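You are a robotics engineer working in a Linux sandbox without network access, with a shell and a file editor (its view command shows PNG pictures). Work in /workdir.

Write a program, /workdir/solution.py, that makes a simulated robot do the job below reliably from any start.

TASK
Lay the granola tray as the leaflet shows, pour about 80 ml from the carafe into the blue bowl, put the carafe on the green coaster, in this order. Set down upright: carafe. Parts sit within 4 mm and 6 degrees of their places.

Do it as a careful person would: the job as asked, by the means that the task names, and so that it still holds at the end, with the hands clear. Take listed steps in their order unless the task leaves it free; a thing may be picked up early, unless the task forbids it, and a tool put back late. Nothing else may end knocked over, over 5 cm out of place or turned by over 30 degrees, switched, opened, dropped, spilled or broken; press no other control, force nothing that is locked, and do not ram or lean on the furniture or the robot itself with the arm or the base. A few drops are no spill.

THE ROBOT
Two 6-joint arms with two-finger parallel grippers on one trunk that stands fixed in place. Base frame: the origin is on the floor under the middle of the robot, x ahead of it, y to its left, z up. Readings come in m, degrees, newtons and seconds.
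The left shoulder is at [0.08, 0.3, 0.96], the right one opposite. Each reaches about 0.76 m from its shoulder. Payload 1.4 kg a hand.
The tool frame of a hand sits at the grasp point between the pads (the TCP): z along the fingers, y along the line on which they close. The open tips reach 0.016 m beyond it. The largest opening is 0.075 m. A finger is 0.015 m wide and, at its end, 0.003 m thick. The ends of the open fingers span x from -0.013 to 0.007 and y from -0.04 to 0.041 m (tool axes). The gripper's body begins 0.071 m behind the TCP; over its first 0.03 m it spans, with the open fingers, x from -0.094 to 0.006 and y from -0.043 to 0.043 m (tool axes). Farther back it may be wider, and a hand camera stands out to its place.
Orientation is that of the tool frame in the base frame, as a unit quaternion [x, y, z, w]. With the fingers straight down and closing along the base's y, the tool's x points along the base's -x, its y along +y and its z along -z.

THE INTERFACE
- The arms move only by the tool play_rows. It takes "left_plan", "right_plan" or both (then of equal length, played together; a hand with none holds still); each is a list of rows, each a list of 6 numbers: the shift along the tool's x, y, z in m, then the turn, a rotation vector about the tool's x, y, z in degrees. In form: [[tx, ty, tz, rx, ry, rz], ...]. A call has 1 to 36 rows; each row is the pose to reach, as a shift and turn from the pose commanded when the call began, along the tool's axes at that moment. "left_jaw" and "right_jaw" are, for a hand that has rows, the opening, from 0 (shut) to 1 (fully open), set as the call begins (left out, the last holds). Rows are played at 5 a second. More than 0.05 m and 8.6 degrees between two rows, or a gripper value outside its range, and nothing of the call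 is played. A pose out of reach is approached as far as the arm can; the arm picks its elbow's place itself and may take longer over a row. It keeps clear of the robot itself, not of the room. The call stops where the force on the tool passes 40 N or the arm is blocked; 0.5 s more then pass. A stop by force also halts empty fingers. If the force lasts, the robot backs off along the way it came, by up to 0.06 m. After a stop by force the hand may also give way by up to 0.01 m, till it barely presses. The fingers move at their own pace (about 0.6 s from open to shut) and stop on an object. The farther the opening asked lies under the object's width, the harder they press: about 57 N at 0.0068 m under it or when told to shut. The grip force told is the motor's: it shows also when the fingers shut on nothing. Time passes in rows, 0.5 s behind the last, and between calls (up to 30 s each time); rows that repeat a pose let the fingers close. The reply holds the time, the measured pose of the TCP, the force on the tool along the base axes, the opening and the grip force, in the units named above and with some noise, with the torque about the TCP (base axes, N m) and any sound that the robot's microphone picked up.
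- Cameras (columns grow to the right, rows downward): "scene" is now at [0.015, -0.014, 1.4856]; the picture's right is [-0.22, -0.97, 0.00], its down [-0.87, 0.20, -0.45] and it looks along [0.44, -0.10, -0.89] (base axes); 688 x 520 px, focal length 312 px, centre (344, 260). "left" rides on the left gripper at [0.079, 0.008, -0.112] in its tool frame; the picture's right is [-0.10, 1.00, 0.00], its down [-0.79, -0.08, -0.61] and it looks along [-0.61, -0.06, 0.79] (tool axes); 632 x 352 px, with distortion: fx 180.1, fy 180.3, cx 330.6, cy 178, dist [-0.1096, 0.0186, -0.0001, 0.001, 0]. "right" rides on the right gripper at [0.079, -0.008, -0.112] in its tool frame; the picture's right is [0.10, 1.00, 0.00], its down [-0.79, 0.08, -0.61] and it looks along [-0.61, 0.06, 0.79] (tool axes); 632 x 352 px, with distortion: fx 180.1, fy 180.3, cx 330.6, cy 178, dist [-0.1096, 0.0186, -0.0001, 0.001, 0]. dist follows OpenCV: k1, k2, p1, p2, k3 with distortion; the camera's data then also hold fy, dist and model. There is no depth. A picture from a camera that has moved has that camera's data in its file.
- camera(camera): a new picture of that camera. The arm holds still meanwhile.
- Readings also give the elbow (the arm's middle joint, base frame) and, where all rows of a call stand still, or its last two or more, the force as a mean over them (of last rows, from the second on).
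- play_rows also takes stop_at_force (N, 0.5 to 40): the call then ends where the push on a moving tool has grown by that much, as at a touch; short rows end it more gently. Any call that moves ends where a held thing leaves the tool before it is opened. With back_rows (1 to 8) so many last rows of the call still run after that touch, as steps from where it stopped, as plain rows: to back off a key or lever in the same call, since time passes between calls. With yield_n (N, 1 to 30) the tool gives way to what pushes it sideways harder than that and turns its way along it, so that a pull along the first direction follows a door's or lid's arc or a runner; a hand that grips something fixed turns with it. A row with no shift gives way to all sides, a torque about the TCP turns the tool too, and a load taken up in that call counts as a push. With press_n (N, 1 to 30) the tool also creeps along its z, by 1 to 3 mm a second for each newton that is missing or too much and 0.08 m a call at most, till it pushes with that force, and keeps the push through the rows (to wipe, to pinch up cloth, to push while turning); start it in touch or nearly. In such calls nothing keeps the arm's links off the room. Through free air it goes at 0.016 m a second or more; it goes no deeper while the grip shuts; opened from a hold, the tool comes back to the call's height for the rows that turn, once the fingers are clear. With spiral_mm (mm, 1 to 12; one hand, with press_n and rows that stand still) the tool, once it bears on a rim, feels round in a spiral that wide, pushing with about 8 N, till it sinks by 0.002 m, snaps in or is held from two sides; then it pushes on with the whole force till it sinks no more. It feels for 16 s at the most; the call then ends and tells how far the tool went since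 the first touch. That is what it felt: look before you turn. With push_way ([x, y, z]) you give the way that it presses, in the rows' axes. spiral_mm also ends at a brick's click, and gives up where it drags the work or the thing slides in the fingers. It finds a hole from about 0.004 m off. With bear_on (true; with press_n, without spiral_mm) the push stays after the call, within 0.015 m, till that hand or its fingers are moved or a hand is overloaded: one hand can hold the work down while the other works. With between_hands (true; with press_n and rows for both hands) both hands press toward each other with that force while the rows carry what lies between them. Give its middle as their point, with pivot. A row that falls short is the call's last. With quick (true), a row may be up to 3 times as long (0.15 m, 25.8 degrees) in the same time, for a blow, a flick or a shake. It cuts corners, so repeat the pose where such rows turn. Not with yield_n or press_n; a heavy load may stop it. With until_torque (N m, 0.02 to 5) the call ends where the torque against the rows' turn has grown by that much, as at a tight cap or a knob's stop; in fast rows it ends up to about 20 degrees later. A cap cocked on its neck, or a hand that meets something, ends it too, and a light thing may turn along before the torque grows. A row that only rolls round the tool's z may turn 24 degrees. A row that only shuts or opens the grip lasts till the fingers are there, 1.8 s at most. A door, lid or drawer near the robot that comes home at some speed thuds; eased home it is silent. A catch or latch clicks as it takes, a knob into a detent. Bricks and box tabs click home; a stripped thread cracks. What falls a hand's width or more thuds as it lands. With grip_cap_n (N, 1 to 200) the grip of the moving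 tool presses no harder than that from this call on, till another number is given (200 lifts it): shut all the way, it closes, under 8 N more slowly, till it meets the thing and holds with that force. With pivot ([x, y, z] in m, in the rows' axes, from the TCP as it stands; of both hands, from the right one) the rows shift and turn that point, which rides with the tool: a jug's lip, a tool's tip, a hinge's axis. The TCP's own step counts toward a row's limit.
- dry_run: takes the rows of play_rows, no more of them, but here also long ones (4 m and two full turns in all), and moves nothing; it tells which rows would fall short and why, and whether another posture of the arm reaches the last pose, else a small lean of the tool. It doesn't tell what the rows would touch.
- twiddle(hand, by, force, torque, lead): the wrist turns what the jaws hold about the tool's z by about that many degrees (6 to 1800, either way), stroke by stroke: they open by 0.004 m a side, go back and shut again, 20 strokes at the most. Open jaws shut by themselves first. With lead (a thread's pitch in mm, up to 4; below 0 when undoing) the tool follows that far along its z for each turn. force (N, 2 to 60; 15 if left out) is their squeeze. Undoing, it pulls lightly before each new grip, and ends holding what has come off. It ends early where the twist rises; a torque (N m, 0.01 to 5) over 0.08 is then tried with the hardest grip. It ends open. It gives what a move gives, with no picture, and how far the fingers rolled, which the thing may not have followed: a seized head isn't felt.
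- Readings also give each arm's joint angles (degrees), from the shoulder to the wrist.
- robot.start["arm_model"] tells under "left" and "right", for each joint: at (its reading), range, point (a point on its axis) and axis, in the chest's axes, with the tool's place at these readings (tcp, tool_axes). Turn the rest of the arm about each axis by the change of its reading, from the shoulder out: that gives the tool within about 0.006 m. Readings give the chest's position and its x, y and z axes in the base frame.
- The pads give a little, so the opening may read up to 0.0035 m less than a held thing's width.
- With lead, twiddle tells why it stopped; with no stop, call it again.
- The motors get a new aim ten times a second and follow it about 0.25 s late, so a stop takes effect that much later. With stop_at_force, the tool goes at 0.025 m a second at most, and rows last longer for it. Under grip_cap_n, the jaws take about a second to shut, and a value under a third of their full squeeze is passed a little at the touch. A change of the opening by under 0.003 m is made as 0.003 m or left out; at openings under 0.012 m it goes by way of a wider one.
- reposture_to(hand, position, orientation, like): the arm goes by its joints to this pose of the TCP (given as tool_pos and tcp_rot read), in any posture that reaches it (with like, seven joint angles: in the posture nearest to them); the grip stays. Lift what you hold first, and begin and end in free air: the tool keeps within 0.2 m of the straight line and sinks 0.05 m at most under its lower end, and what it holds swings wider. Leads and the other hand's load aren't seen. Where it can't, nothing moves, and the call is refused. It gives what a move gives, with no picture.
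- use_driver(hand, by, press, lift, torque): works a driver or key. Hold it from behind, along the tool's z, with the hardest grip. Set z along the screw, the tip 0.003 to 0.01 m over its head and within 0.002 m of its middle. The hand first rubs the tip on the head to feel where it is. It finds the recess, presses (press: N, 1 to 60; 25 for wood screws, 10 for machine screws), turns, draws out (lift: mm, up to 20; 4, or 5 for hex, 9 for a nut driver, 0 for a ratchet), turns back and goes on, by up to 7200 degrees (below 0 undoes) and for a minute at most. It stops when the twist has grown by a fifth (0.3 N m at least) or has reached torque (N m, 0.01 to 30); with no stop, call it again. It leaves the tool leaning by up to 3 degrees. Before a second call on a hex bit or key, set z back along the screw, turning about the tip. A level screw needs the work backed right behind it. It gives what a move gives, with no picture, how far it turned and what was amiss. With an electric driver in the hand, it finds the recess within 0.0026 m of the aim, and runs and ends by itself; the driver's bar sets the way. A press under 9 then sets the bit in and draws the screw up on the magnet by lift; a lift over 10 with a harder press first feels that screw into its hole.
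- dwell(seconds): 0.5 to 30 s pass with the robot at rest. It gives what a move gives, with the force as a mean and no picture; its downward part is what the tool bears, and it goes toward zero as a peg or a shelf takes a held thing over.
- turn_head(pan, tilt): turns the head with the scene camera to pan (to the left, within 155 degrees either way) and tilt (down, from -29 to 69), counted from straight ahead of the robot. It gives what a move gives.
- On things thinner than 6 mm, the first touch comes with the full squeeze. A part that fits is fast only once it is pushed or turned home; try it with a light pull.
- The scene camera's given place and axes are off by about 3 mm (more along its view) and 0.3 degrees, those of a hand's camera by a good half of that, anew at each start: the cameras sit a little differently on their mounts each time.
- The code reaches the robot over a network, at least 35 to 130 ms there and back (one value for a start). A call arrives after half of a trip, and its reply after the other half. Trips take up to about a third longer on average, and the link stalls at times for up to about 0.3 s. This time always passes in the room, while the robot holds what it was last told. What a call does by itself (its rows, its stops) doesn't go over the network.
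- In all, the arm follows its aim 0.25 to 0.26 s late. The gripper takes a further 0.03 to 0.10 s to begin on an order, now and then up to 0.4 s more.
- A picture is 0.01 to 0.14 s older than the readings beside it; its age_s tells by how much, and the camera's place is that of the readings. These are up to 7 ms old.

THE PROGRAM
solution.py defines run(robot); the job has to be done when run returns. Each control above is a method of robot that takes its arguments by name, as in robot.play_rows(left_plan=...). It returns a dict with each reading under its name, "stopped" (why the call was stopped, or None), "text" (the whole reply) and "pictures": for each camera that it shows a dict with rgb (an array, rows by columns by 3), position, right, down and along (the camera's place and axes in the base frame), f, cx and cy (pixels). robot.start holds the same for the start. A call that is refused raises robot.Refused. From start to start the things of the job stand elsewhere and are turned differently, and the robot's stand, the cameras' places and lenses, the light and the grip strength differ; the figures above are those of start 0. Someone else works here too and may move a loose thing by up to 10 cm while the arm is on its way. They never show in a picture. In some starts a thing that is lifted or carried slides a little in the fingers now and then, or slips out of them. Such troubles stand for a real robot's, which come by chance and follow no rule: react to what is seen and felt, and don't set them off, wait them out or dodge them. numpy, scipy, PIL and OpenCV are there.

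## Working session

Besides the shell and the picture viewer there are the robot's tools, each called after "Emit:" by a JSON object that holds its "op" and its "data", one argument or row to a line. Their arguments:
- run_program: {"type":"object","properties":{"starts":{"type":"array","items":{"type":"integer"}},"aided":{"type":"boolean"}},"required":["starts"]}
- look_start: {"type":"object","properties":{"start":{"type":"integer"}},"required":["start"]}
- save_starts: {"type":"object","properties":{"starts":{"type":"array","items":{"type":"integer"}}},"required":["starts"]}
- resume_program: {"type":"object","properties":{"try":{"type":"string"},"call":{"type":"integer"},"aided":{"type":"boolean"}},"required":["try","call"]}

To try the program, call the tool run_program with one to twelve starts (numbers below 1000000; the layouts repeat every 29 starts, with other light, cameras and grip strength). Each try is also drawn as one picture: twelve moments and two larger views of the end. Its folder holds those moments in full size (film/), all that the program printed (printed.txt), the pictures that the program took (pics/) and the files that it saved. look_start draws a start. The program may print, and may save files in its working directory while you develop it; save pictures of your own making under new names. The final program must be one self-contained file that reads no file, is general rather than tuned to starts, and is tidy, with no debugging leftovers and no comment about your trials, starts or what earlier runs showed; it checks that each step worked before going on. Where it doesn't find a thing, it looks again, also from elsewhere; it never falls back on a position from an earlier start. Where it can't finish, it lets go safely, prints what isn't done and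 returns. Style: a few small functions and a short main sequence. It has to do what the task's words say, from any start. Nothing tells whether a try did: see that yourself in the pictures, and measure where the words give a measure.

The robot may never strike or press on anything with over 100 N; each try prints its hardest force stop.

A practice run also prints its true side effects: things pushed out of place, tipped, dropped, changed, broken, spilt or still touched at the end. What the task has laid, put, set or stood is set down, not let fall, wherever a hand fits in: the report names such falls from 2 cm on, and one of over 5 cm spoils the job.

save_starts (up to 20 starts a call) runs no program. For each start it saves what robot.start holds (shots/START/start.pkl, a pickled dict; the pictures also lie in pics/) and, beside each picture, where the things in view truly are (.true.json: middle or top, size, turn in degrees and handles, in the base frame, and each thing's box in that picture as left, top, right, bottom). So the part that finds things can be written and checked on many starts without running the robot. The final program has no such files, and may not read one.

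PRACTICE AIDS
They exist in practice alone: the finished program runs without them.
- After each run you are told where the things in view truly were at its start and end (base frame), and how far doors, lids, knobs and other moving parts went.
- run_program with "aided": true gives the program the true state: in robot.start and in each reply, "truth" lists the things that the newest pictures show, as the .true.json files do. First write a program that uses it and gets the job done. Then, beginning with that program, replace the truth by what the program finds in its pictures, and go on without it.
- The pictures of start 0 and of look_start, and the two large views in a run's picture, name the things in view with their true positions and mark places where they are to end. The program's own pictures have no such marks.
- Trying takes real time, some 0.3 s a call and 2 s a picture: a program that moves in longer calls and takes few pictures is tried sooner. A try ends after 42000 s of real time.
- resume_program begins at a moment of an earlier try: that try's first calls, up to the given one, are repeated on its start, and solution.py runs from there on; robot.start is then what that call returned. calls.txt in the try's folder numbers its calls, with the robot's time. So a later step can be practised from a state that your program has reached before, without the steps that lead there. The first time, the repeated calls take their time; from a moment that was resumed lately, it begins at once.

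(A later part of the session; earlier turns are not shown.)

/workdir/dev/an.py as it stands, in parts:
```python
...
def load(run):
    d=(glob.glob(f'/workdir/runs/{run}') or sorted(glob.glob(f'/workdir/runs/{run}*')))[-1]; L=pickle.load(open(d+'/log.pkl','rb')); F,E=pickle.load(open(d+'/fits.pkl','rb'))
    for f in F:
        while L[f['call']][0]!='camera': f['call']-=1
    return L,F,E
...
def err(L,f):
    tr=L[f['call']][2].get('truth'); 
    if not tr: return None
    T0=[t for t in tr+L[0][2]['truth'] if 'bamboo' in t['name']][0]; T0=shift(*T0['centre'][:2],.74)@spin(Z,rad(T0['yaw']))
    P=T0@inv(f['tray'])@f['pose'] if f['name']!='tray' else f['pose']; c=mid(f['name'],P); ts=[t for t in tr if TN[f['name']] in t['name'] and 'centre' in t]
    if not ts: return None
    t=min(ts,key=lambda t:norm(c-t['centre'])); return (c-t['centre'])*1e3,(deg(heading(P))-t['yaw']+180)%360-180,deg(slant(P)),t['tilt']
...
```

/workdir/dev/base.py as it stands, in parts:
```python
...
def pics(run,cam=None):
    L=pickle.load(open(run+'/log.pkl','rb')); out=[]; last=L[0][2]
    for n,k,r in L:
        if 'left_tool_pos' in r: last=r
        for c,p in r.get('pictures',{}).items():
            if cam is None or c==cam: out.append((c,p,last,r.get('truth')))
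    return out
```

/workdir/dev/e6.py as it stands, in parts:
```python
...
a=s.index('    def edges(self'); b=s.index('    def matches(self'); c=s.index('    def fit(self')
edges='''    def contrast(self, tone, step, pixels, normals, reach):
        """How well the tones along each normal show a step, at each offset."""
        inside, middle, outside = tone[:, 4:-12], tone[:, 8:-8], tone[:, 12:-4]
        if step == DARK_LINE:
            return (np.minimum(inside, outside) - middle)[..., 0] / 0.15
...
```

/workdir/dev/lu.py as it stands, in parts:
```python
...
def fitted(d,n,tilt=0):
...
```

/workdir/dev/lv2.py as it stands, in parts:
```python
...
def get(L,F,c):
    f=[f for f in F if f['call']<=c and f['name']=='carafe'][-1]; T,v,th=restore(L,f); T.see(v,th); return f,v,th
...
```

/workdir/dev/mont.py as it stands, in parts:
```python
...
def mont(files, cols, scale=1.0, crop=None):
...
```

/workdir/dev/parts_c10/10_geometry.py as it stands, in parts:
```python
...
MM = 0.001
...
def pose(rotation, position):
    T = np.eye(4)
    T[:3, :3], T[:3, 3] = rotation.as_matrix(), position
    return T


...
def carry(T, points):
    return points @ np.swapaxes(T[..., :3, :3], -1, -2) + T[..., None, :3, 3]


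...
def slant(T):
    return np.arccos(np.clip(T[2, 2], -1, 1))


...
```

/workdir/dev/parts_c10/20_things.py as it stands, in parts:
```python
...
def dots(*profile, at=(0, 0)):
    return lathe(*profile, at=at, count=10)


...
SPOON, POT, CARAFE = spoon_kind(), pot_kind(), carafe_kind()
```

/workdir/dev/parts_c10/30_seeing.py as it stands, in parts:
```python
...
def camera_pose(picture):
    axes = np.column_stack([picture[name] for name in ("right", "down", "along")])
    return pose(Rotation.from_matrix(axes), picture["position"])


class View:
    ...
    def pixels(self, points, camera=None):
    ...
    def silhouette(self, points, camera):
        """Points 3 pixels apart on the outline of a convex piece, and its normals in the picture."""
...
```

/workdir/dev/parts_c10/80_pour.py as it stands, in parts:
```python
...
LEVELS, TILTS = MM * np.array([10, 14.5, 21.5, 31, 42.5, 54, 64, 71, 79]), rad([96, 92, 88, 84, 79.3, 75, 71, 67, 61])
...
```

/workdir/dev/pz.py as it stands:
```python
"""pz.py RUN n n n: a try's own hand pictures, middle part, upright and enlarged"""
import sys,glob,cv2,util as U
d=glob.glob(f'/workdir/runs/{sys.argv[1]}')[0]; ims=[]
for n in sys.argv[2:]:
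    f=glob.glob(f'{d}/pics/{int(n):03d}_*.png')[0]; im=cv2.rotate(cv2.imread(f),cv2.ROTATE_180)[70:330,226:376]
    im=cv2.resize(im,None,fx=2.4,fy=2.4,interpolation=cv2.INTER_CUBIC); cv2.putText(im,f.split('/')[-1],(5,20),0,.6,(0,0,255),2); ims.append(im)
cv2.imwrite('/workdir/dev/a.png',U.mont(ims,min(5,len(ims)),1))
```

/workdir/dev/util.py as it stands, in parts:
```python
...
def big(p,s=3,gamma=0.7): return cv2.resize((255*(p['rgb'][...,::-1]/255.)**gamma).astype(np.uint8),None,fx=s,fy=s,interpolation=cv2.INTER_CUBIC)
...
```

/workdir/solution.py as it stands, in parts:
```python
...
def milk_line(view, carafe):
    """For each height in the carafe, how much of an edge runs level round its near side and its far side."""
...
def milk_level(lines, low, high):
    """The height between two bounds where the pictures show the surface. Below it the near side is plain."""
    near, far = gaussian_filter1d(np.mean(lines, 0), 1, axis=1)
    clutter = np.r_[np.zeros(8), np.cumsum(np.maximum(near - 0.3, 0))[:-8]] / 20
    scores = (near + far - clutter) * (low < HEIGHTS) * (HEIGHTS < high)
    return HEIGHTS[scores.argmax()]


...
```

View /workdir/dev/a.png

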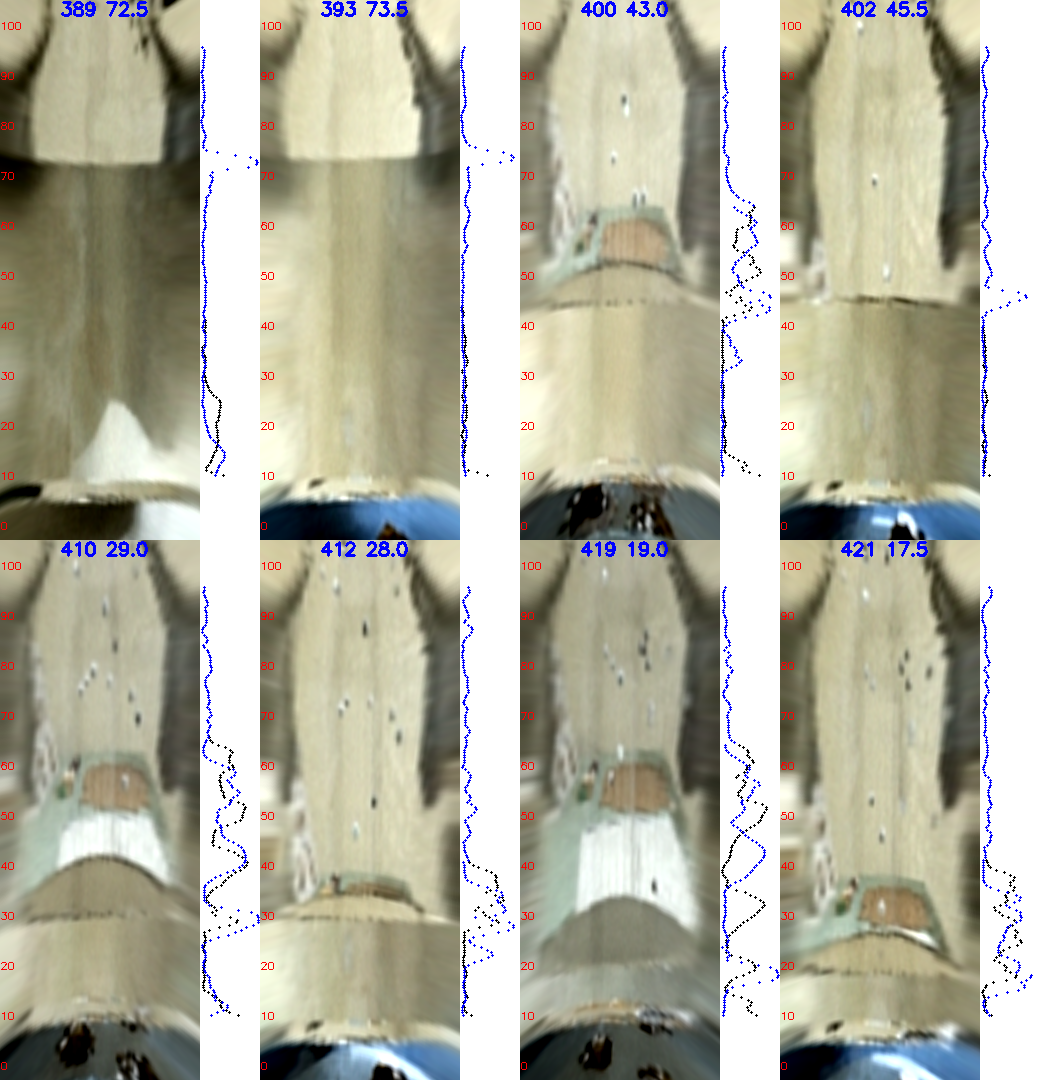

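```bash
cd /workdir/dev; cat > lu2.py <<'E'
"""independent ml for unaided tries"""
from lu import *
def gauges(d):
    calls=[l.split() for l in open(d+'/calls.txt') if l[0].isdigit()]; pics=sorted(int(f.split('/')[-1].split('_')[0]) for f in glob.glob(d+'/pics/*.png')); pics=[p for p in pics if p>0]
    cams=[i for i,c in enumerate(calls) if c[3]=='camera']; assert len(cams)==len(pics),(len(cams),len(pics))
    dw=[i for i,c in enumerate(calls) if c[3]=='dwell' and float(c[1])-float(calls[i-1][1])>2.8]
    after=lambda i:int(np.searchsorted(cams,i)); k=after(dw[0])
    return [[(pics[k-2],2)]]+[[(pics[after(i)+1],10),(pics[after(i)+2],0)] for i in dw]
if __name__=='__main__':
  for run in sys.argv[1:]:
    for d in sorted(glob.glob(f'/workdir/runs/{run}*')):
        G=gauges(d); lv=[1e3*milk_level([milk_line(*fitted(d,n,t)[1:]) for n,t in g],0,1) for g in G]
        print(d.split('/')[-1],[[n for n,t in g] for g in G],np.array(lv),'-> %.0f ml'%((lv[0]-lv[-1])*1.78),'| said',[l.strip() for l in open(d+'/printed.txt') if 'ml' in l])
E
python lu2.py 031 036; cp full.txt ../solution.py
```

```text
031_start101 [[453], [461, 463], [485, 487]] [74.5 39.5 28. ] -> 83 ml | said ['83 ml poured']
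031_start102 [[401], [408, 410], [418, 420]] [77.  41.5 29. ] -> 85 ml | said ['81 ml poured']
031_start103 [[479], [486, 488], [496, 498]] [71. 37. 26.] -> 80 ml | said ['79 ml poured']
031_start104 [[448], [456, 458], [465, 467]] [77.  42.  28.5] -> 86 ml | said ['82 ml poured']
031_start105 [[374], [381, 383], [393, 395]] [72. 50. 10.] -> 110 ml | said ['78 ml poured']
031_start106 [[851], [858, 860], [868, 870]] [85.5 53.  37.5] -> 85 ml | said ['78 ml poured']
031_start107 [[431], [439, 441], [449, 451]] [71.5 36.  25. ] -> 83 ml | said ['81 ml poured']
031_start108 [[502], [510, 512], [519, 521]] [74.  38.5 26. ] -> 85 ml | said ['81 ml poured']
031_start109 [[389], [396, 398], [406, 408]] [77.  40.  29.5] -> 85 ml | said ['83 ml poured']
031_start110 [[369], [376, 378], [386, 388]] [78.  47.5 35. ] -> 77 ml | said ['80 ml poured']
036_start111 [[383], [390, 392], [400, 402]] [89. 55. 42.] -> 84 ml | said ['78 ml poured']
036_start112 [[343], [350, 352], [360, 362]] [89.  52.  37.5] -> 92 ml | said ['85 ml poured']
036_start113 [[402], [409, 411], [419, 421]] [81.  51.5 32. ] -> 87 ml | said ['84 ml poured']
036_start114 [[393], [400, 402], [410, 412], [419, 421]] [73.5 45.5 28.5 18. ] -> 99 ml | said ['92 ml poured']
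036_start115 [[610], [618, 620], [627, 629]] [76.  41.  31.5] -> 79 ml | said ['79 ml poured']
036_start116 [[406], [413, 415], [423, 425], [432, 434]] [76.  40.5 36.5 25.5] -> 90 ml | said ['79 ml poured']
036_start117 [[471], [478, 480], [488, 490]] [78.5 45.  35. ] -> 77 ml | said ['79 ml poured']
036_start118 [[515], [523, 525], [532, 534]] [81.  53.5 31.5] -> 88 ml | said ['83 ml poured']
036_start119 [[489], [496, 498], [506, 508]] [73.5 37.5 27. ] -> 83 ml | said ['81 ml poured']
036_start120 [[427], [435, 437], [445, 447]] [73.  36.5 25. ] -> 85 ml | said ['81 ml poured']
```

Emit:
{"op": "run_program", "data": {
  "starts": [114,112,116],
  "aided": true
}}

```text
start 114: the program ran to its end; ended at 1184 s after 693 calls; force stops 0; side effects: none; picture: runs/037_start114/film.png
truly, at the start (base frame, m): blue bowl middle [0.507, 0.373, 0.768], turned -80.0 degrees; breakfast spoon middle [0.481, -0.273, 0.754], turned 100.0 degrees; syrup pot middle [0.38, -0.361, 0.766], turned 10.0 degrees; large granola cluster middle [0.355, 0.463, 0.755], turned -80.0 degrees; large granola cluster middle [0.347, 0.391, 0.755], turned -30.0 degrees; large granola cluster middle [0.379, 0.326, 0.755], turned 20.0 degrees; bamboo granola tray middle [0.412, 0.063, 0.75], turned -85.0 degrees; carafe middle [0.34, -0.221, 0.8], turned 10.0 degrees; green coaster top [0.339, 0.157, 0.752], turned 95.0 degrees; breakfast fittings tray middle [0.408, -0.286, 0.745], turned 10.0 degrees; breakfast parts tray middle [0.441, 0.407, 0.745], turned -80.0 degrees; granola bar middle [0.61, -0.67, 0.748], turned -87.0 degrees
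truly, at the end (base frame, m): blue bowl middle [0.426, 0.07, 0.772], turned -123.0 degrees; breakfast spoon middle [0.422, -0.044, 0.758], turned 6.0 degrees; syrup pot middle [0.471, 0.175, 0.77], turned 72.0 degrees; large granola cluster middle [0.443, 0.072, 0.763], turned -104.0 degrees; bamboo granola tray middle [0.412, 0.063, 0.75], turned -85.0 degrees; carafe middle [0.339, 0.158, 0.808], turned 24.0 degrees; breakfast parts tray middle [0.443, 0.41, 0.745], turned -80.0 degrees
the fingers missed the cluster; looking again
levels 0.0695 0.041 81.32051783097216
levels 0.0695 0.0235 88.1206618157509
82 ml poured

start 112: the program ran to its end; ended at 734 s after 421 calls; force stops 0; side effects: none; picture: runs/037_start112/film.png
truly, at the start (base frame, m): blue bowl middle [0.509, 0.162, 0.768], turned -88.0 degrees; breakfast spoon middle [0.452, -0.602, 0.754], turned -28.0 degrees; syrup pot middle [0.445, -0.467, 0.766], turned -118.0 degrees; large granola cluster middle [0.37, 0.272, 0.755], turned -88.0 degrees; large granola cluster middle [0.353, 0.201, 0.755], turned -38.0 degrees; large granola cluster middle [0.376, 0.133, 0.755], turned 12.0 degrees; bamboo granola tray middle [0.437, -0.139, 0.75], turned -105.0 degrees; carafe middle [0.58, -0.523, 0.8], turned -118.0 degrees; green coaster top [0.4, -0.025, 0.752], turned 75.0 degrees; breakfast parts tray middle [0.448, 0.205, 0.745], turned -88.0 degrees; breakfast fittings tray middle [0.488, -0.536, 0.745], turned -118.0 degrees; breakfast leaflet middle [0.743, -0.099, 0.873], turned -91.0 degrees
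truly, at the end (base frame, m): blue bowl middle [0.45, -0.135, 0.772], turned -82.0 degrees; breakfast spoon middle [0.41, -0.243, 0.758], turned -15.0 degrees; syrup pot middle [0.531, -0.051, 0.77], turned -6.0 degrees; large granola cluster middle [0.445, -0.116, 0.763], turned -73.0 degrees; large granola cluster middle [0.436, -0.152, 0.763], turned -44.0 degrees; large granola cluster middle [0.469, -0.143, 0.763], turned -98.0 degrees; bamboo granola tray middle [0.437, -0.139, 0.75], turned -105.0 degrees; carafe middle [0.401, -0.027, 0.808], turned -3.0 degrees; green coaster top [0.4, -0.025, 0.752], turned 75.0 degrees; breakfast fittings tray middle [0.488, -0.536, 0.745], turned -118.0 degrees
the fingers missed the cluster; looking again
levels 0.085 0.0525 75.35290669272105
levels 0.085 0.0415 80.09081582804103
77 ml poured

start 116: the program ran to its end; ended at 727 s after 432 calls; force stops 0; side effects: none; picture: runs/037_start116/film.png
truly, at the start (base frame, m): blue bowl middle [0.607, 0.191, 0.768], turned -94.0 degrees; breakfast spoon middle [0.5, -0.549, 0.754], turned -19.0 degrees; syrup pot middle [0.472, -0.417, 0.766], turned -109.0 degrees; large granola cluster middle [0.48, 0.314, 0.755], turned -94.0 degrees; large granola cluster middle [0.456, 0.246, 0.755], turned -44.0 degrees; large granola cluster middle [0.471, 0.175, 0.755], turned 6.0 degrees; bamboo granola tray middle [0.506, -0.115, 0.75], turned -104.0 degrees; carafe middle [0.614, -0.451, 0.8], turned -109.0 degrees; green coaster top [0.467, -0.002, 0.752], turned 76.0 degrees; breakfast parts tray middle [0.55, 0.24, 0.745], turned -94.0 degrees; breakfast fittings tray middle [0.525, -0.478, 0.745], turned -109.0 degrees
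truly, at the end (base frame, m): blue bowl middle [0.517, -0.111, 0.772], turned -116.0 degrees; breakfast spoon middle [0.481, -0.22, 0.758], turned -14.0 degrees; syrup pot middle [0.599, -0.027, 0.77], turned -21.0 degrees; large granola cluster middle [0.537, -0.116, 0.763], turned -129.0 degrees; large granola cluster middle [0.506, -0.125, 0.763], turned -21.0 degrees; large granola cluster middle [0.513, -0.092, 0.763], turned 51.0 degrees; bamboo granola tray middle [0.506, -0.115, 0.75], turned -104.0 degrees; carafe middle [0.467, -0.002, 0.808], turned -12.0 degrees; green coaster top [0.467, -0.002, 0.752], turned 76.0 degrees
the fingers missed the cluster; looking again
levels 0.07200000000000001 0.0425 80.29877870053738
levels 0.07200000000000001 0.0305 86.65933458462963
74 ml poured
```

```bash
cd /workdir/dev; cp final.py ../solution.py; python score.py 037; cat > lu3.py <<'E'
"""levels by the program's belief, by the true pose and by a fresh fit"""
from an import *
import lu
from lv2 import get
def fresh(L,c,t):
    p=dict(list(L[c][2]['pictures'].values())[0]); lu.pic=lambda d,n:(p,L[c][1]['camera']); return lu.fitted(0,0,t)[1:]
def gauges(L):
    cams=[i for i,x in enumerate(L) if x[0]=='camera']; dw=[i for i,x in enumerate(L) if x[0]=='dwell' and x[1]['seconds']==3]
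    after=lambda i:int(np.searchsorted(cams,i)); return [[(cams[after(dw[0])-2],2)]]+[[(cams[after(i)+1],10),(cams[after(i)+2],0)] for i in dw]
if __name__=='__main__':
  for run in sys.argv[1:]:
    for d in sorted(glob.glob(f'/workdir/runs/{run}*')):
        L,F,E=load(d.split('/')[-1]+'/'); a=[];b=[];e=[]
        for g in gauges(L):
            got=[get(L,F,c) for c,t in g]; a.append(milk_level([milk_line(v,th) for f,v,th in got],0,1)*1e3); e.append(err(L,got[-1][0])[0])
            b.append(milk_level([milk_line(*fresh(L,c,t)) for c,t in g],0,1)*1e3)
        print(d.split('/')[-1],'belief',np.array(a),'%.0f'%((a[0]-a[-1])*1.78),'fresh',np.array(b),'%.0f'%((b[0]-b[-1])*1.78),'err',*e)
E
python lu3.py 030 033 037; python - <<'E'
from an import *
L,F,E=load('037_start114/'); print([t for t in L[-2][2]['truth'] if t['name'] in('carafe','blue bowl')]); print([t for t in L[0][2]['truth'] if t['name'] in('carafe','blue bowl')])
E
```

```text
037_start112 422 bo(-1,-0) ca(1,1) cl(2,0) cl(-1,-0) cl(2,0) sp(-1,1)y0 sy(-1,0) | picks Lbo Rcl Lcl Rcl Lcl Rcl Rsp Rpo Rca 
      207 pick the fingers missed the cluster
      pour at 384 believed 75.0 true [76] at45 45.0/46 before cl(2,0) cl(-1,-0) cl(2,0)
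037_start114 694 bo(0,3) ca(-1,1) cl(-0,0) cl(2,2) cl(-1,-1) sp(-1,1)y1 sy(2,1) | picks Lbo Lcl Lcl Lcl Lcl Rsp Rsp Rsp Rsp Rsp Rsp Lcl Lcl Rpo Lpo Lca 
      116 pick the fingers missed the cluster
      pour at 655 believed 81.0 true [80] at45 45.0/44 before cl(-0,0) cl(2,2) cl(-1,-0)
037_start116 433 bo(-1,-2) ca(-0,-0) cl(-1,-1) cl(-1,-1) cl(-1,0) sp(-0,1)y0 sy(0,1) | picks Lbo Rcl Lcl Lcl Rcl Lcl Rcl Rsp Rpo Rca 
      117 pick the fingers missed the cluster
      pour at 395 believed 80.1 true [79] at45 44.8/44 before cl(-1,-1) cl(-1,-1) cl(-1,0)
030_start33 belief [80. 46. 34.] 82 fresh [88.  50.5 38. ] 89 err [ 1.5 -2.4  1.3] [-0.2 -2.6  0.7] [ 0.3 -1.5 -0.5]
030_start34 belief [73.  42.5 29. ] 78 fresh [77.5 42.5 29. ] 86 err [-2.3  0.5 -0.4] [-1.3  1.2 -3.4] [ 0.7 -3.2 -5. ]
030_start35 belief [84. 53. 39.] 80 fresh [87.5 56.  45. ] 76 err [ 5.3 -0.4 -1.2] [ 3.8  0.  -0.9] [ 3.6 -0.7 -1.9]
030_start36 belief [80.  47.5 34. ] 82 fresh [86.5 52.  41. ] 81 err [ 0.5  0.6 -0.9] [1.  0.6 0.1] [ 1.3  2.  -0.5]
030_start37 belief [78. 10. 10.] 121 fresh [79.5 10.  10. ] 124 err [-0.4 -1.4 -2.8] [ 1.2 -3.1 -1.6] [ 0.3 -0.3 -4.8]
030_start38 belief [75.  44.5 32. ] 77 fresh [75.  44.5 32. ] 77 err [-1.9  2.7 -4.4] [-1.   2.8 -3.8] [-0.8  3.8 -4.8]
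030_start39 belief [81.5 58.  34.5] 84 fresh [82.  58.  34.5] 85 err [ 3.5 -3.3 -4.1] [ 2.6 -2.1 -5.6] [ 2.  -2.  -5.6]
030_start40 belief [75.5 43.5 33. ] 76 fresh [76.5 43.  33. ] 77 err [-1.7 -0.1 -0.5] [-0.4  0.6 -3.2] [ 0.9 -0.4 -3.9]
030_start41 belief [76.5 10.  32. ] 79 fresh [82. 45. 33.] 87 err [-1.1 -4.7 -1.5] [ 0.9 -4.9 -1. ] [-0.  -2.  -3.8]
030_start42 belief [77.  41.  30.5] 83 fresh [83.5 46.  35. ] 86 err [ 0.4 -2.2  0.9] [ 0.  -1.  -0.5] [ 0.1 -0.2 -0.4]
033_start102 belief [71. 36. 26.] 80 fresh [77. 41. 10.] 119 err [ 2.1 -0.3 -0.1] [ 0.8 -0.1  0.2] [ 0.8  0.2 -0.2]
033_start106 belief [79. 49. 33.] 82 fresh [84. 53. 37.] 84 err [0.  1.8 1. ] [-0.4  1.5 -1. ] [ 0.2  2.6 -0.8]
033_start108 belief [68.  35.  24.5] 77 fresh [73. 10. 29.] 78 err [ 3.7 -1.4  0.9] [ 1.5 -1.  -0.4] [ 1.1 -1.2 -0.8]
033_start109 belief [71.5 37.5 27. ] 79 fresh [77.  42.5 31.5] 81 err [0.4 1.  0.6] [-1.   2.7 -1.3] [ 0.1  2.4 -1.7]
033_start110 belief [74.5 41.  30.5] 78 fresh [79.  45.5 35. ] 78 err [ 1.4  4.  -1.6] [ 0.8  2.8 -1.6] [ 1.   2.2 -1.9]
037_start112 belief [85.5 52.5 41.5] 78 fresh [88.  52.5 41. ] 84 err [-0.  -0.3 -3.5] [-0.4 -0.1 -3.5] [-0.5  1.2 -4.2]
037_start114 belief [69.5 41.5 23.5] 82 fresh [71.5 45.  26.5] 80 err [-0.6 -4.9 -2.2] [-0.1 -4.2 -2.5] [-1.3 -5.  -1.4]
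037_start116 belief [72.  42.5 30.5] 74 fresh [77.  46.5 36.5] 72 err [ 0.   1.7 -1.5] [-1.  2. -1.] [ 0.   0.2 -1. ]
[{'name': 'blue bowl', 'centre': [0.426, 0.07, 0.772], 'size': [0.12, 0.118, 0.048], 'yaw': -123.0, 'tilt': 0, 'foot_top_z': [0.748, 0.796]}, {'name': 'carafe', 'centre': [0.339, 0.158, 0.808], 'size': [0.052, 0.052, 0.112], 'yaw': 24.0, 'tilt': 0, 'foot_top_z': [0.752, 0.864]}]
[{'name': 'blue bowl', 'centre': [0.507, 0.373, 0.768], 'size': [0.12, 0.118, 0.048], 'yaw': -80.0, 'tilt': 0, 'foot_top_z': [0.744, 0.792]}, {'name': 'carafe', 'centre': [0.34, -0.221, 0.8], 'size': [0.052, 0.052, 0.112], 'yaw': 10.0, 'tilt': 0, 'foot_top_z': [0.744, 0.856]}]
```

```bash
cd /workdir/dev; cat > pt.py <<'E'
"""per pour: planned, believed and true tilt, and the level after it"""
from an import *
from lu3 import gauges
for run in sys.argv[1:]:
    for d in sorted(glob.glob(f'/workdir/runs/{run}*')):
        L,F,E=load(d.split('/')[-1]+'/'); side=[r[0] for c,n,r in E if n=='pour'][0]; s=int(side=='right')
        pr=[l.split()[1:] for l in open(d+'/printed.txt') if l.startswith('levels')]; dw=[i for i,x in enumerate(L) if x[0]=='dwell' and x[1]['seconds']==3]; out=[]
        for i,p in zip(dw,pr):
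            f=[f for f in F if f['call']>i][0]; held=[g for g in F if g['call']<i and g['name']=='carafe'][-1]
            H=inv(held['tools'][s])@held['pose']; P=f['tools'][s]@H
            R=pose(Rotation.from_quat(L[i][2][side+'_tcp_rot']),(0,0,0))
            if not out: H0=H; 
            out.append('plan %.1f bel %.1f read %.1f true %d lvl %.1f'%(float(p[2]),deg(slant(P)),deg(slant(R@H0)),[t['tilt'] for t in L[i][2]['truth'] if t['name']=='carafe'][0],1e3*float(p[1])))
        print(d.split('/')[-1],' | '.join(out))
E
python pt.py 029 030 032 033 037; cat > pb.py <<'E'
"""the carafe's foot, enlarged, with the fitted outlines"""
from an import *
from lu3 import gauges
from lv2 import get
ims=[]
for a in sys.argv[1:]:
    run,cs=a.split(':'); L,F,E=load(run+'/'); G=gauges(L)
    for k in cs.split(','):
        c=G[int(k)][-1][0]; f,v,th=get(L,F,c); p=list(L[c][2]['pictures'].values())[0]; S=5; im=U.big(p,S,0.9)
        for o,col in zip(CARAFE.outlines,((0,0,255),(255,0,0),(0,200,0))): U.dots(im,v.pixels(v.silhouette(carry(th.pose(),o.points),v.pose())[0]),S,col,1)
        m=v.pixels(carry(th.pose(),np.array([[0,0,.052]])))[0]; im=cv2.rotate(cv2.getRectSubPix(im,(90*S,190*S),tuple((m+.5)*S)),cv2.ROTATE_180)
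        cv2.putText(im,'%s %d z%.1f'%(run[-3:],c,err(L,f)[0][2]),(5,20),0,.7,(0,0,255),2); ims.append(im)
cv2.imwrite('a.png',U.mont(ims,4,1))
E
python pb.py 030_start34:0,2 033_start102:0,2 030_start39:0 033_start108:0 037_start112:2 037_start114:2
```

```text
029_start16 plan 79.0 bel 78.4 read 79.2 true 78 lvl 42.5 | plan 83.2 bel 82.3 read 83.0 true 82 lvl 32.0
029_start19 plan 76.9 bel 76.6 read 73.4 true 76 lvl 49.5 | plan 81.4 bel 80.7 read 77.8 true 80 lvl 37.5
029_start21 plan 79.5 bel 79.2 read 80.1 true 79 lvl 42.5 | plan 84.3 bel 83.8 read 85.2 true 84 lvl 31.5
029_start28 plan 77.9 bel 77.3 read 79.6 true 76 lvl 53.5 | plan 84.9 bel 83.8 read 85.6 true 82 lvl 37.5 | plan 86.2 bel 85.5 read 86.9 true 83 lvl 33.0
029_start29 plan 80.7 bel 80.6 read 81.8 true 80 lvl 37.5 | plan 85.3 bel 84.8 read 86.9 true 86 lvl 27.0
029_start30 plan 78.8 bel 78.5 read 76.5 true 78 lvl 43.5 | plan 83.1 bel 82.8 read 80.8 true 81 lvl 34.0
029_start31 plan 78.1 bel 77.7 read 78.7 true 77 lvl 49.0 | plan 83.7 bel 83.2 read 84.6 true 81 lvl 38.5 | plan 85.6 bel 85.3 read 86.9 true 83 lvl 33.0
029_start32 plan 76.4 bel 75.8 read 74.4 true 75 lvl 51.5 | plan 81.0 bel 80.5 read 79.2 true 80 lvl 38.0
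030_start33 plan 77.2 bel 76.5 read 75.8 true 77 lvl 46.0 | plan 81.6 bel 80.8 read 80.3 true 81 lvl 34.0
030_start34 plan 80.1 bel 79.8 read 80.7 true 80 lvl 42.5 | plan 86.2 bel 85.7 read 86.7 true 85 lvl 29.0
030_start35 plan 75.7 bel 75.4 read 75.0 true 75 lvl 53.0 | plan 81.1 bel 80.7 read 80.0 true 80 lvl 39.0
030_start36 plan 77.2 bel 76.7 read 78.5 true 77 lvl 47.5 | plan 82.1 bel 81.6 read 83.3 true 81 lvl 34.0
030_start37 plan 78.2 bel 77.7 read 77.4 true 77 lvl 46.5 | plan 83.7 bel 83.0 read 83.1 true 83 lvl 34.5
030_start38 plan 79.3 bel 79.3 read 83.5 true 79 lvl 44.5 | plan 85.3 bel 85.1 read 88.7 true 84 lvl 32.0
030_start39 plan 76.8 bel 76.4 read 76.8 true 74 lvl 58.0 | plan 85.4 bel 84.9 read 85.4 true 83 lvl 34.5
030_start40 plan 79.1 bel 78.8 read 78.3 true 79 lvl 43.5 | plan 84.6 bel 83.9 read 82.7 true 84 lvl 33.0
030_start41 plan 78.5 bel 78.0 read 75.9 true 79 lvl 43.5 | plan 83.4 bel 82.3 read 80.4 true 83 lvl 32.0
030_start42 plan 78.5 bel 77.9 read 79.5 true 79 lvl 41.0 | plan 82.4 bel 81.4 read 83.6 true 83 lvl 30.5
032_start106 plan 77.6 bel 77.0 read 73.8 true 76 lvl 48.5 | plan 83.3 bel 82.6 read 79.4 true 82 lvl 33.5
032_start109 plan 80.5 bel 80.3 read 79.4 true 80 lvl 38.0 | plan 85.2 bel 84.7 read 83.7 true 84 lvl 26.5
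033_start102 plan 80.7 bel 80.5 read 81.8 true 81 lvl 36.0 | plan 84.8 bel 84.4 read 86.0 true 85 lvl 25.5
033_start106 plan 77.6 bel 77.2 read 74.0 true 76 lvl 49.0 | plan 83.5 bel 82.9 read 79.8 true 82 lvl 33.0
033_start108 plan 81.9 bel 81.6 read 82.5 true 81 lvl 35.0 | plan 86.9 bel 86.2 read 86.9 true 86 lvl 24.5
033_start109 plan 80.5 bel 80.3 read 79.6 true 80 lvl 37.5 | plan 85.0 bel 84.7 read 83.7 true 84 lvl 27.0
033_start110 plan 79.3 bel 79.4 read 79.2 true 79 lvl 41.0 | plan 84.0 bel 84.0 read 83.4 true 83 lvl 30.5
037_start112 plan 75.4 bel 75.0 read 74.2 true 76 lvl 52.5 | plan 80.1 bel 79.5 read 78.1 true 80 lvl 41.5
037_start114 plan 81.3 bel 81.0 read 82.1 true 80 lvl 41.0 | plan 88.1 bel 87.6 read 88.9 true 86 lvl 23.5
037_start116 plan 80.3 bel 80.1 read 80.4 true 79 lvl 42.5 | plan 86.7 bel 86.1 read 86.2 true 83 lvl 30.5
```

View /workdir/dev/a.png

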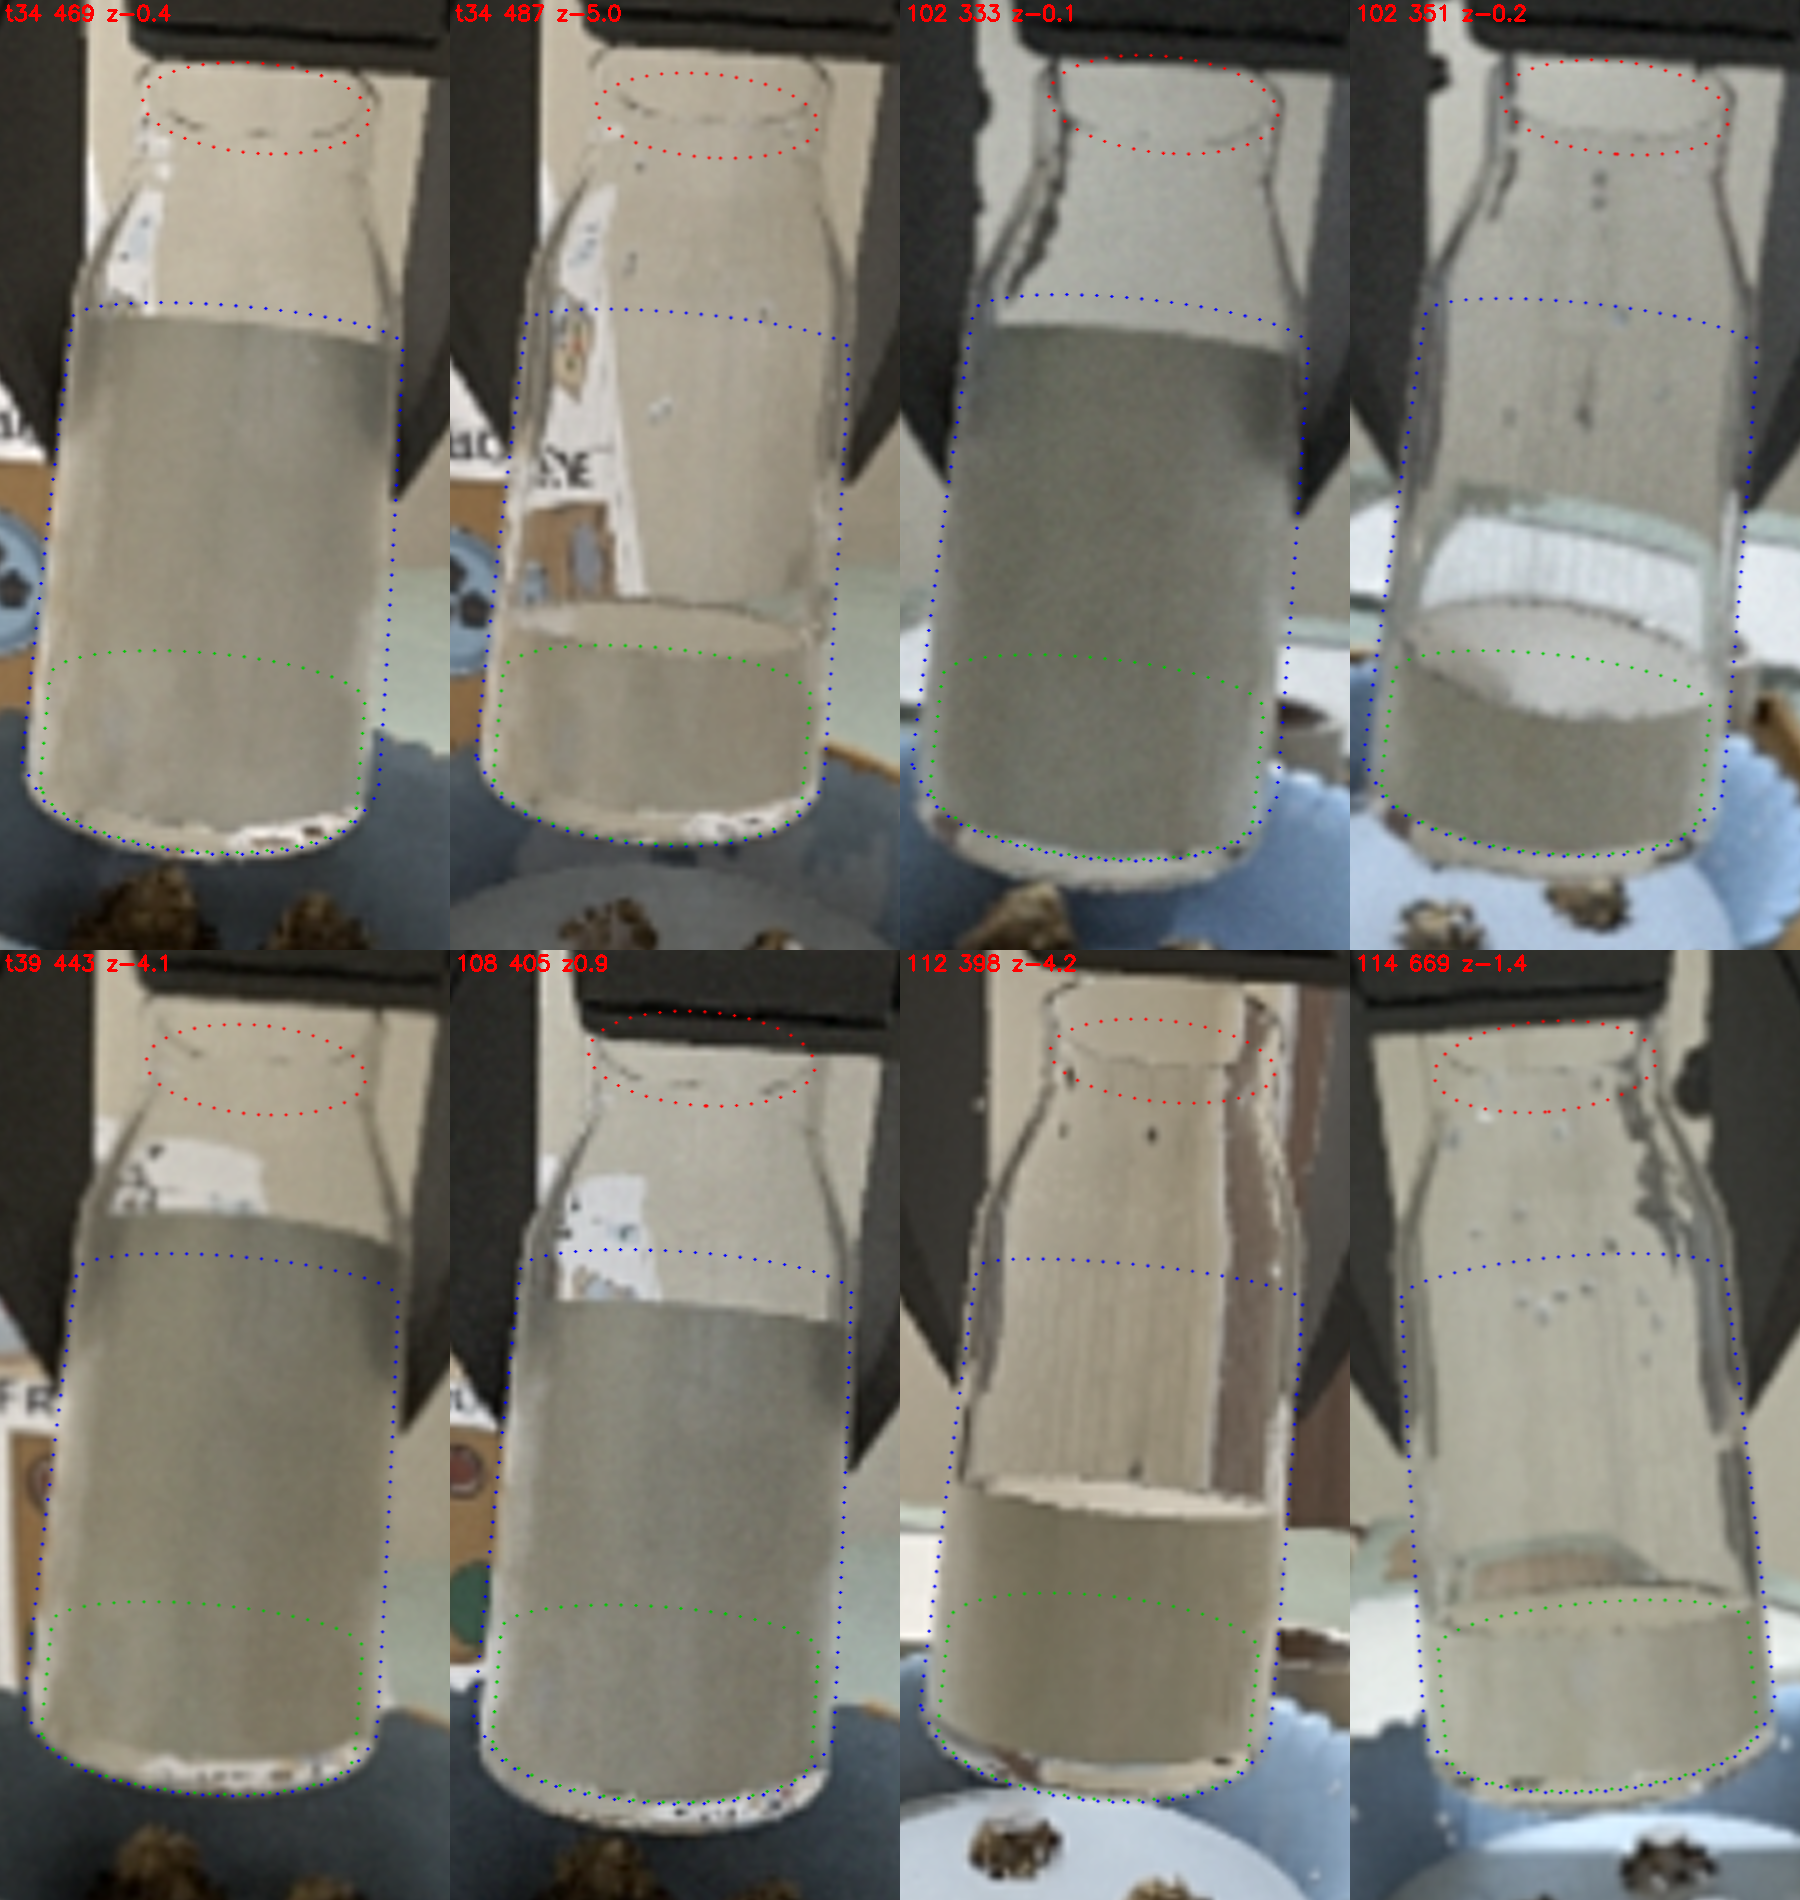

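```bash
cd /workdir/dev; cat > lu4.py <<'E'
from lu2 import *
for run in sys.argv[1:]:
    for d in sorted(glob.glob(f'/workdir/runs/{run}*')):
        G=gauges(d); pics=sorted(int(f.split('/')[-1].split('_')[0]) for f in glob.glob(d+'/pics/*.png')); out=[]
        s,v,th=fitted(d,G[0][0][0],2); H=inv(v.pose())@th.pose()
        for g in G[1:]:
            n=pics[pics.index(g[0][0])-1]; cam=camera_pose(pic(d,n)[0]); fs=[fitted(d,n,t) for n,t in g]
            lv=1e3*milk_level([milk_line(*f[1:]) for f in fs],0,1); h=inv(H)@inv(fs[1][1].pose())@fs[1][2].pose()
            out.append((deg(slant(cam@H)),lv,deg(np.interp(lv*MM-.004,LEVELS,TILTS))))
        out=np.array(out); print(d.split('/')[-1],'read',out[:,0],'levels',out[:,1],'d read',np.diff(out[:,0]),'d by level',np.diff(out[:,2]))
E
python lu4.py 031 036; python pz.py 036_start116 406 415 425 434 408 411 421 430
```

```text
031_start101 read [76.7 81. ] levels [39.5 28. ] d read [4.3] d by level [4.8]
031_start102 read [84.8 88.9] levels [41.5 29. ] d read [4.1] d by level [5.2]
031_start103 read [81.8 86.5] levels [37. 26.] d read [4.7] d by level [4.6]
031_start104 read [83.4 88.2] levels [42.  28.5] d read [4.8] d by level [5.6]
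031_start105 read [78.3 81.8] levels [50. 10.] d read [3.6] d by level [18.]
031_start106 read [81.9 87.3] levels [53.  37.5] d read [5.4] d by level [6.1]
031_start107 read [80.7 85.2] levels [36. 25.] d read [4.5] d by level [4.7]
031_start108 read [82.1 87.3] levels [38.5 26. ] d read [5.2] d by level [5.2]
031_start109 read [81.2 85.2] levels [40.  29.5] d read [4.] d by level [4.4]
031_start110 read [76.7 81.7] levels [47.5 35. ] d read [5.] d by level [5.1]
036_start111 read [74.8 79.5] levels [55. 42.] d read [4.7] d by level [5.]
036_start112 read [78.3 83.7] levels [52.  37.5] d read [5.4] d by level [5.7]
036_start113 read [81.4 88.4] levels [51.5 32. ] d read [7.] d by level [7.8]
036_start114 read [84.6 90.9 96.6] levels [45.5 28.5 18. ] d read [6.4 5.6] d by level [7.  5.7]
036_start115 read [81.7 85.7] levels [41.  31.5] d read [4.] d by level [3.9]
036_start116 read [83.7 88.  92.4] levels [40.5 36.5 25.5] d read [4.2 4.4] d by level [1.6 4.6]
036_start117 read [75.5 80.5] levels [45. 35.] d read [5.] d by level [4.1]
036_start118 read [74.  78.7] levels [53.5 31.5] d read [4.7] d by level [8.8]
036_start119 read [83.9 88.5] levels [37.5 27. ] d read [4.6] d by level [4.4]
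036_start120 read [85.  89.7] levels [36.5 25. ] d read [4.7] d by level [4.9]
```

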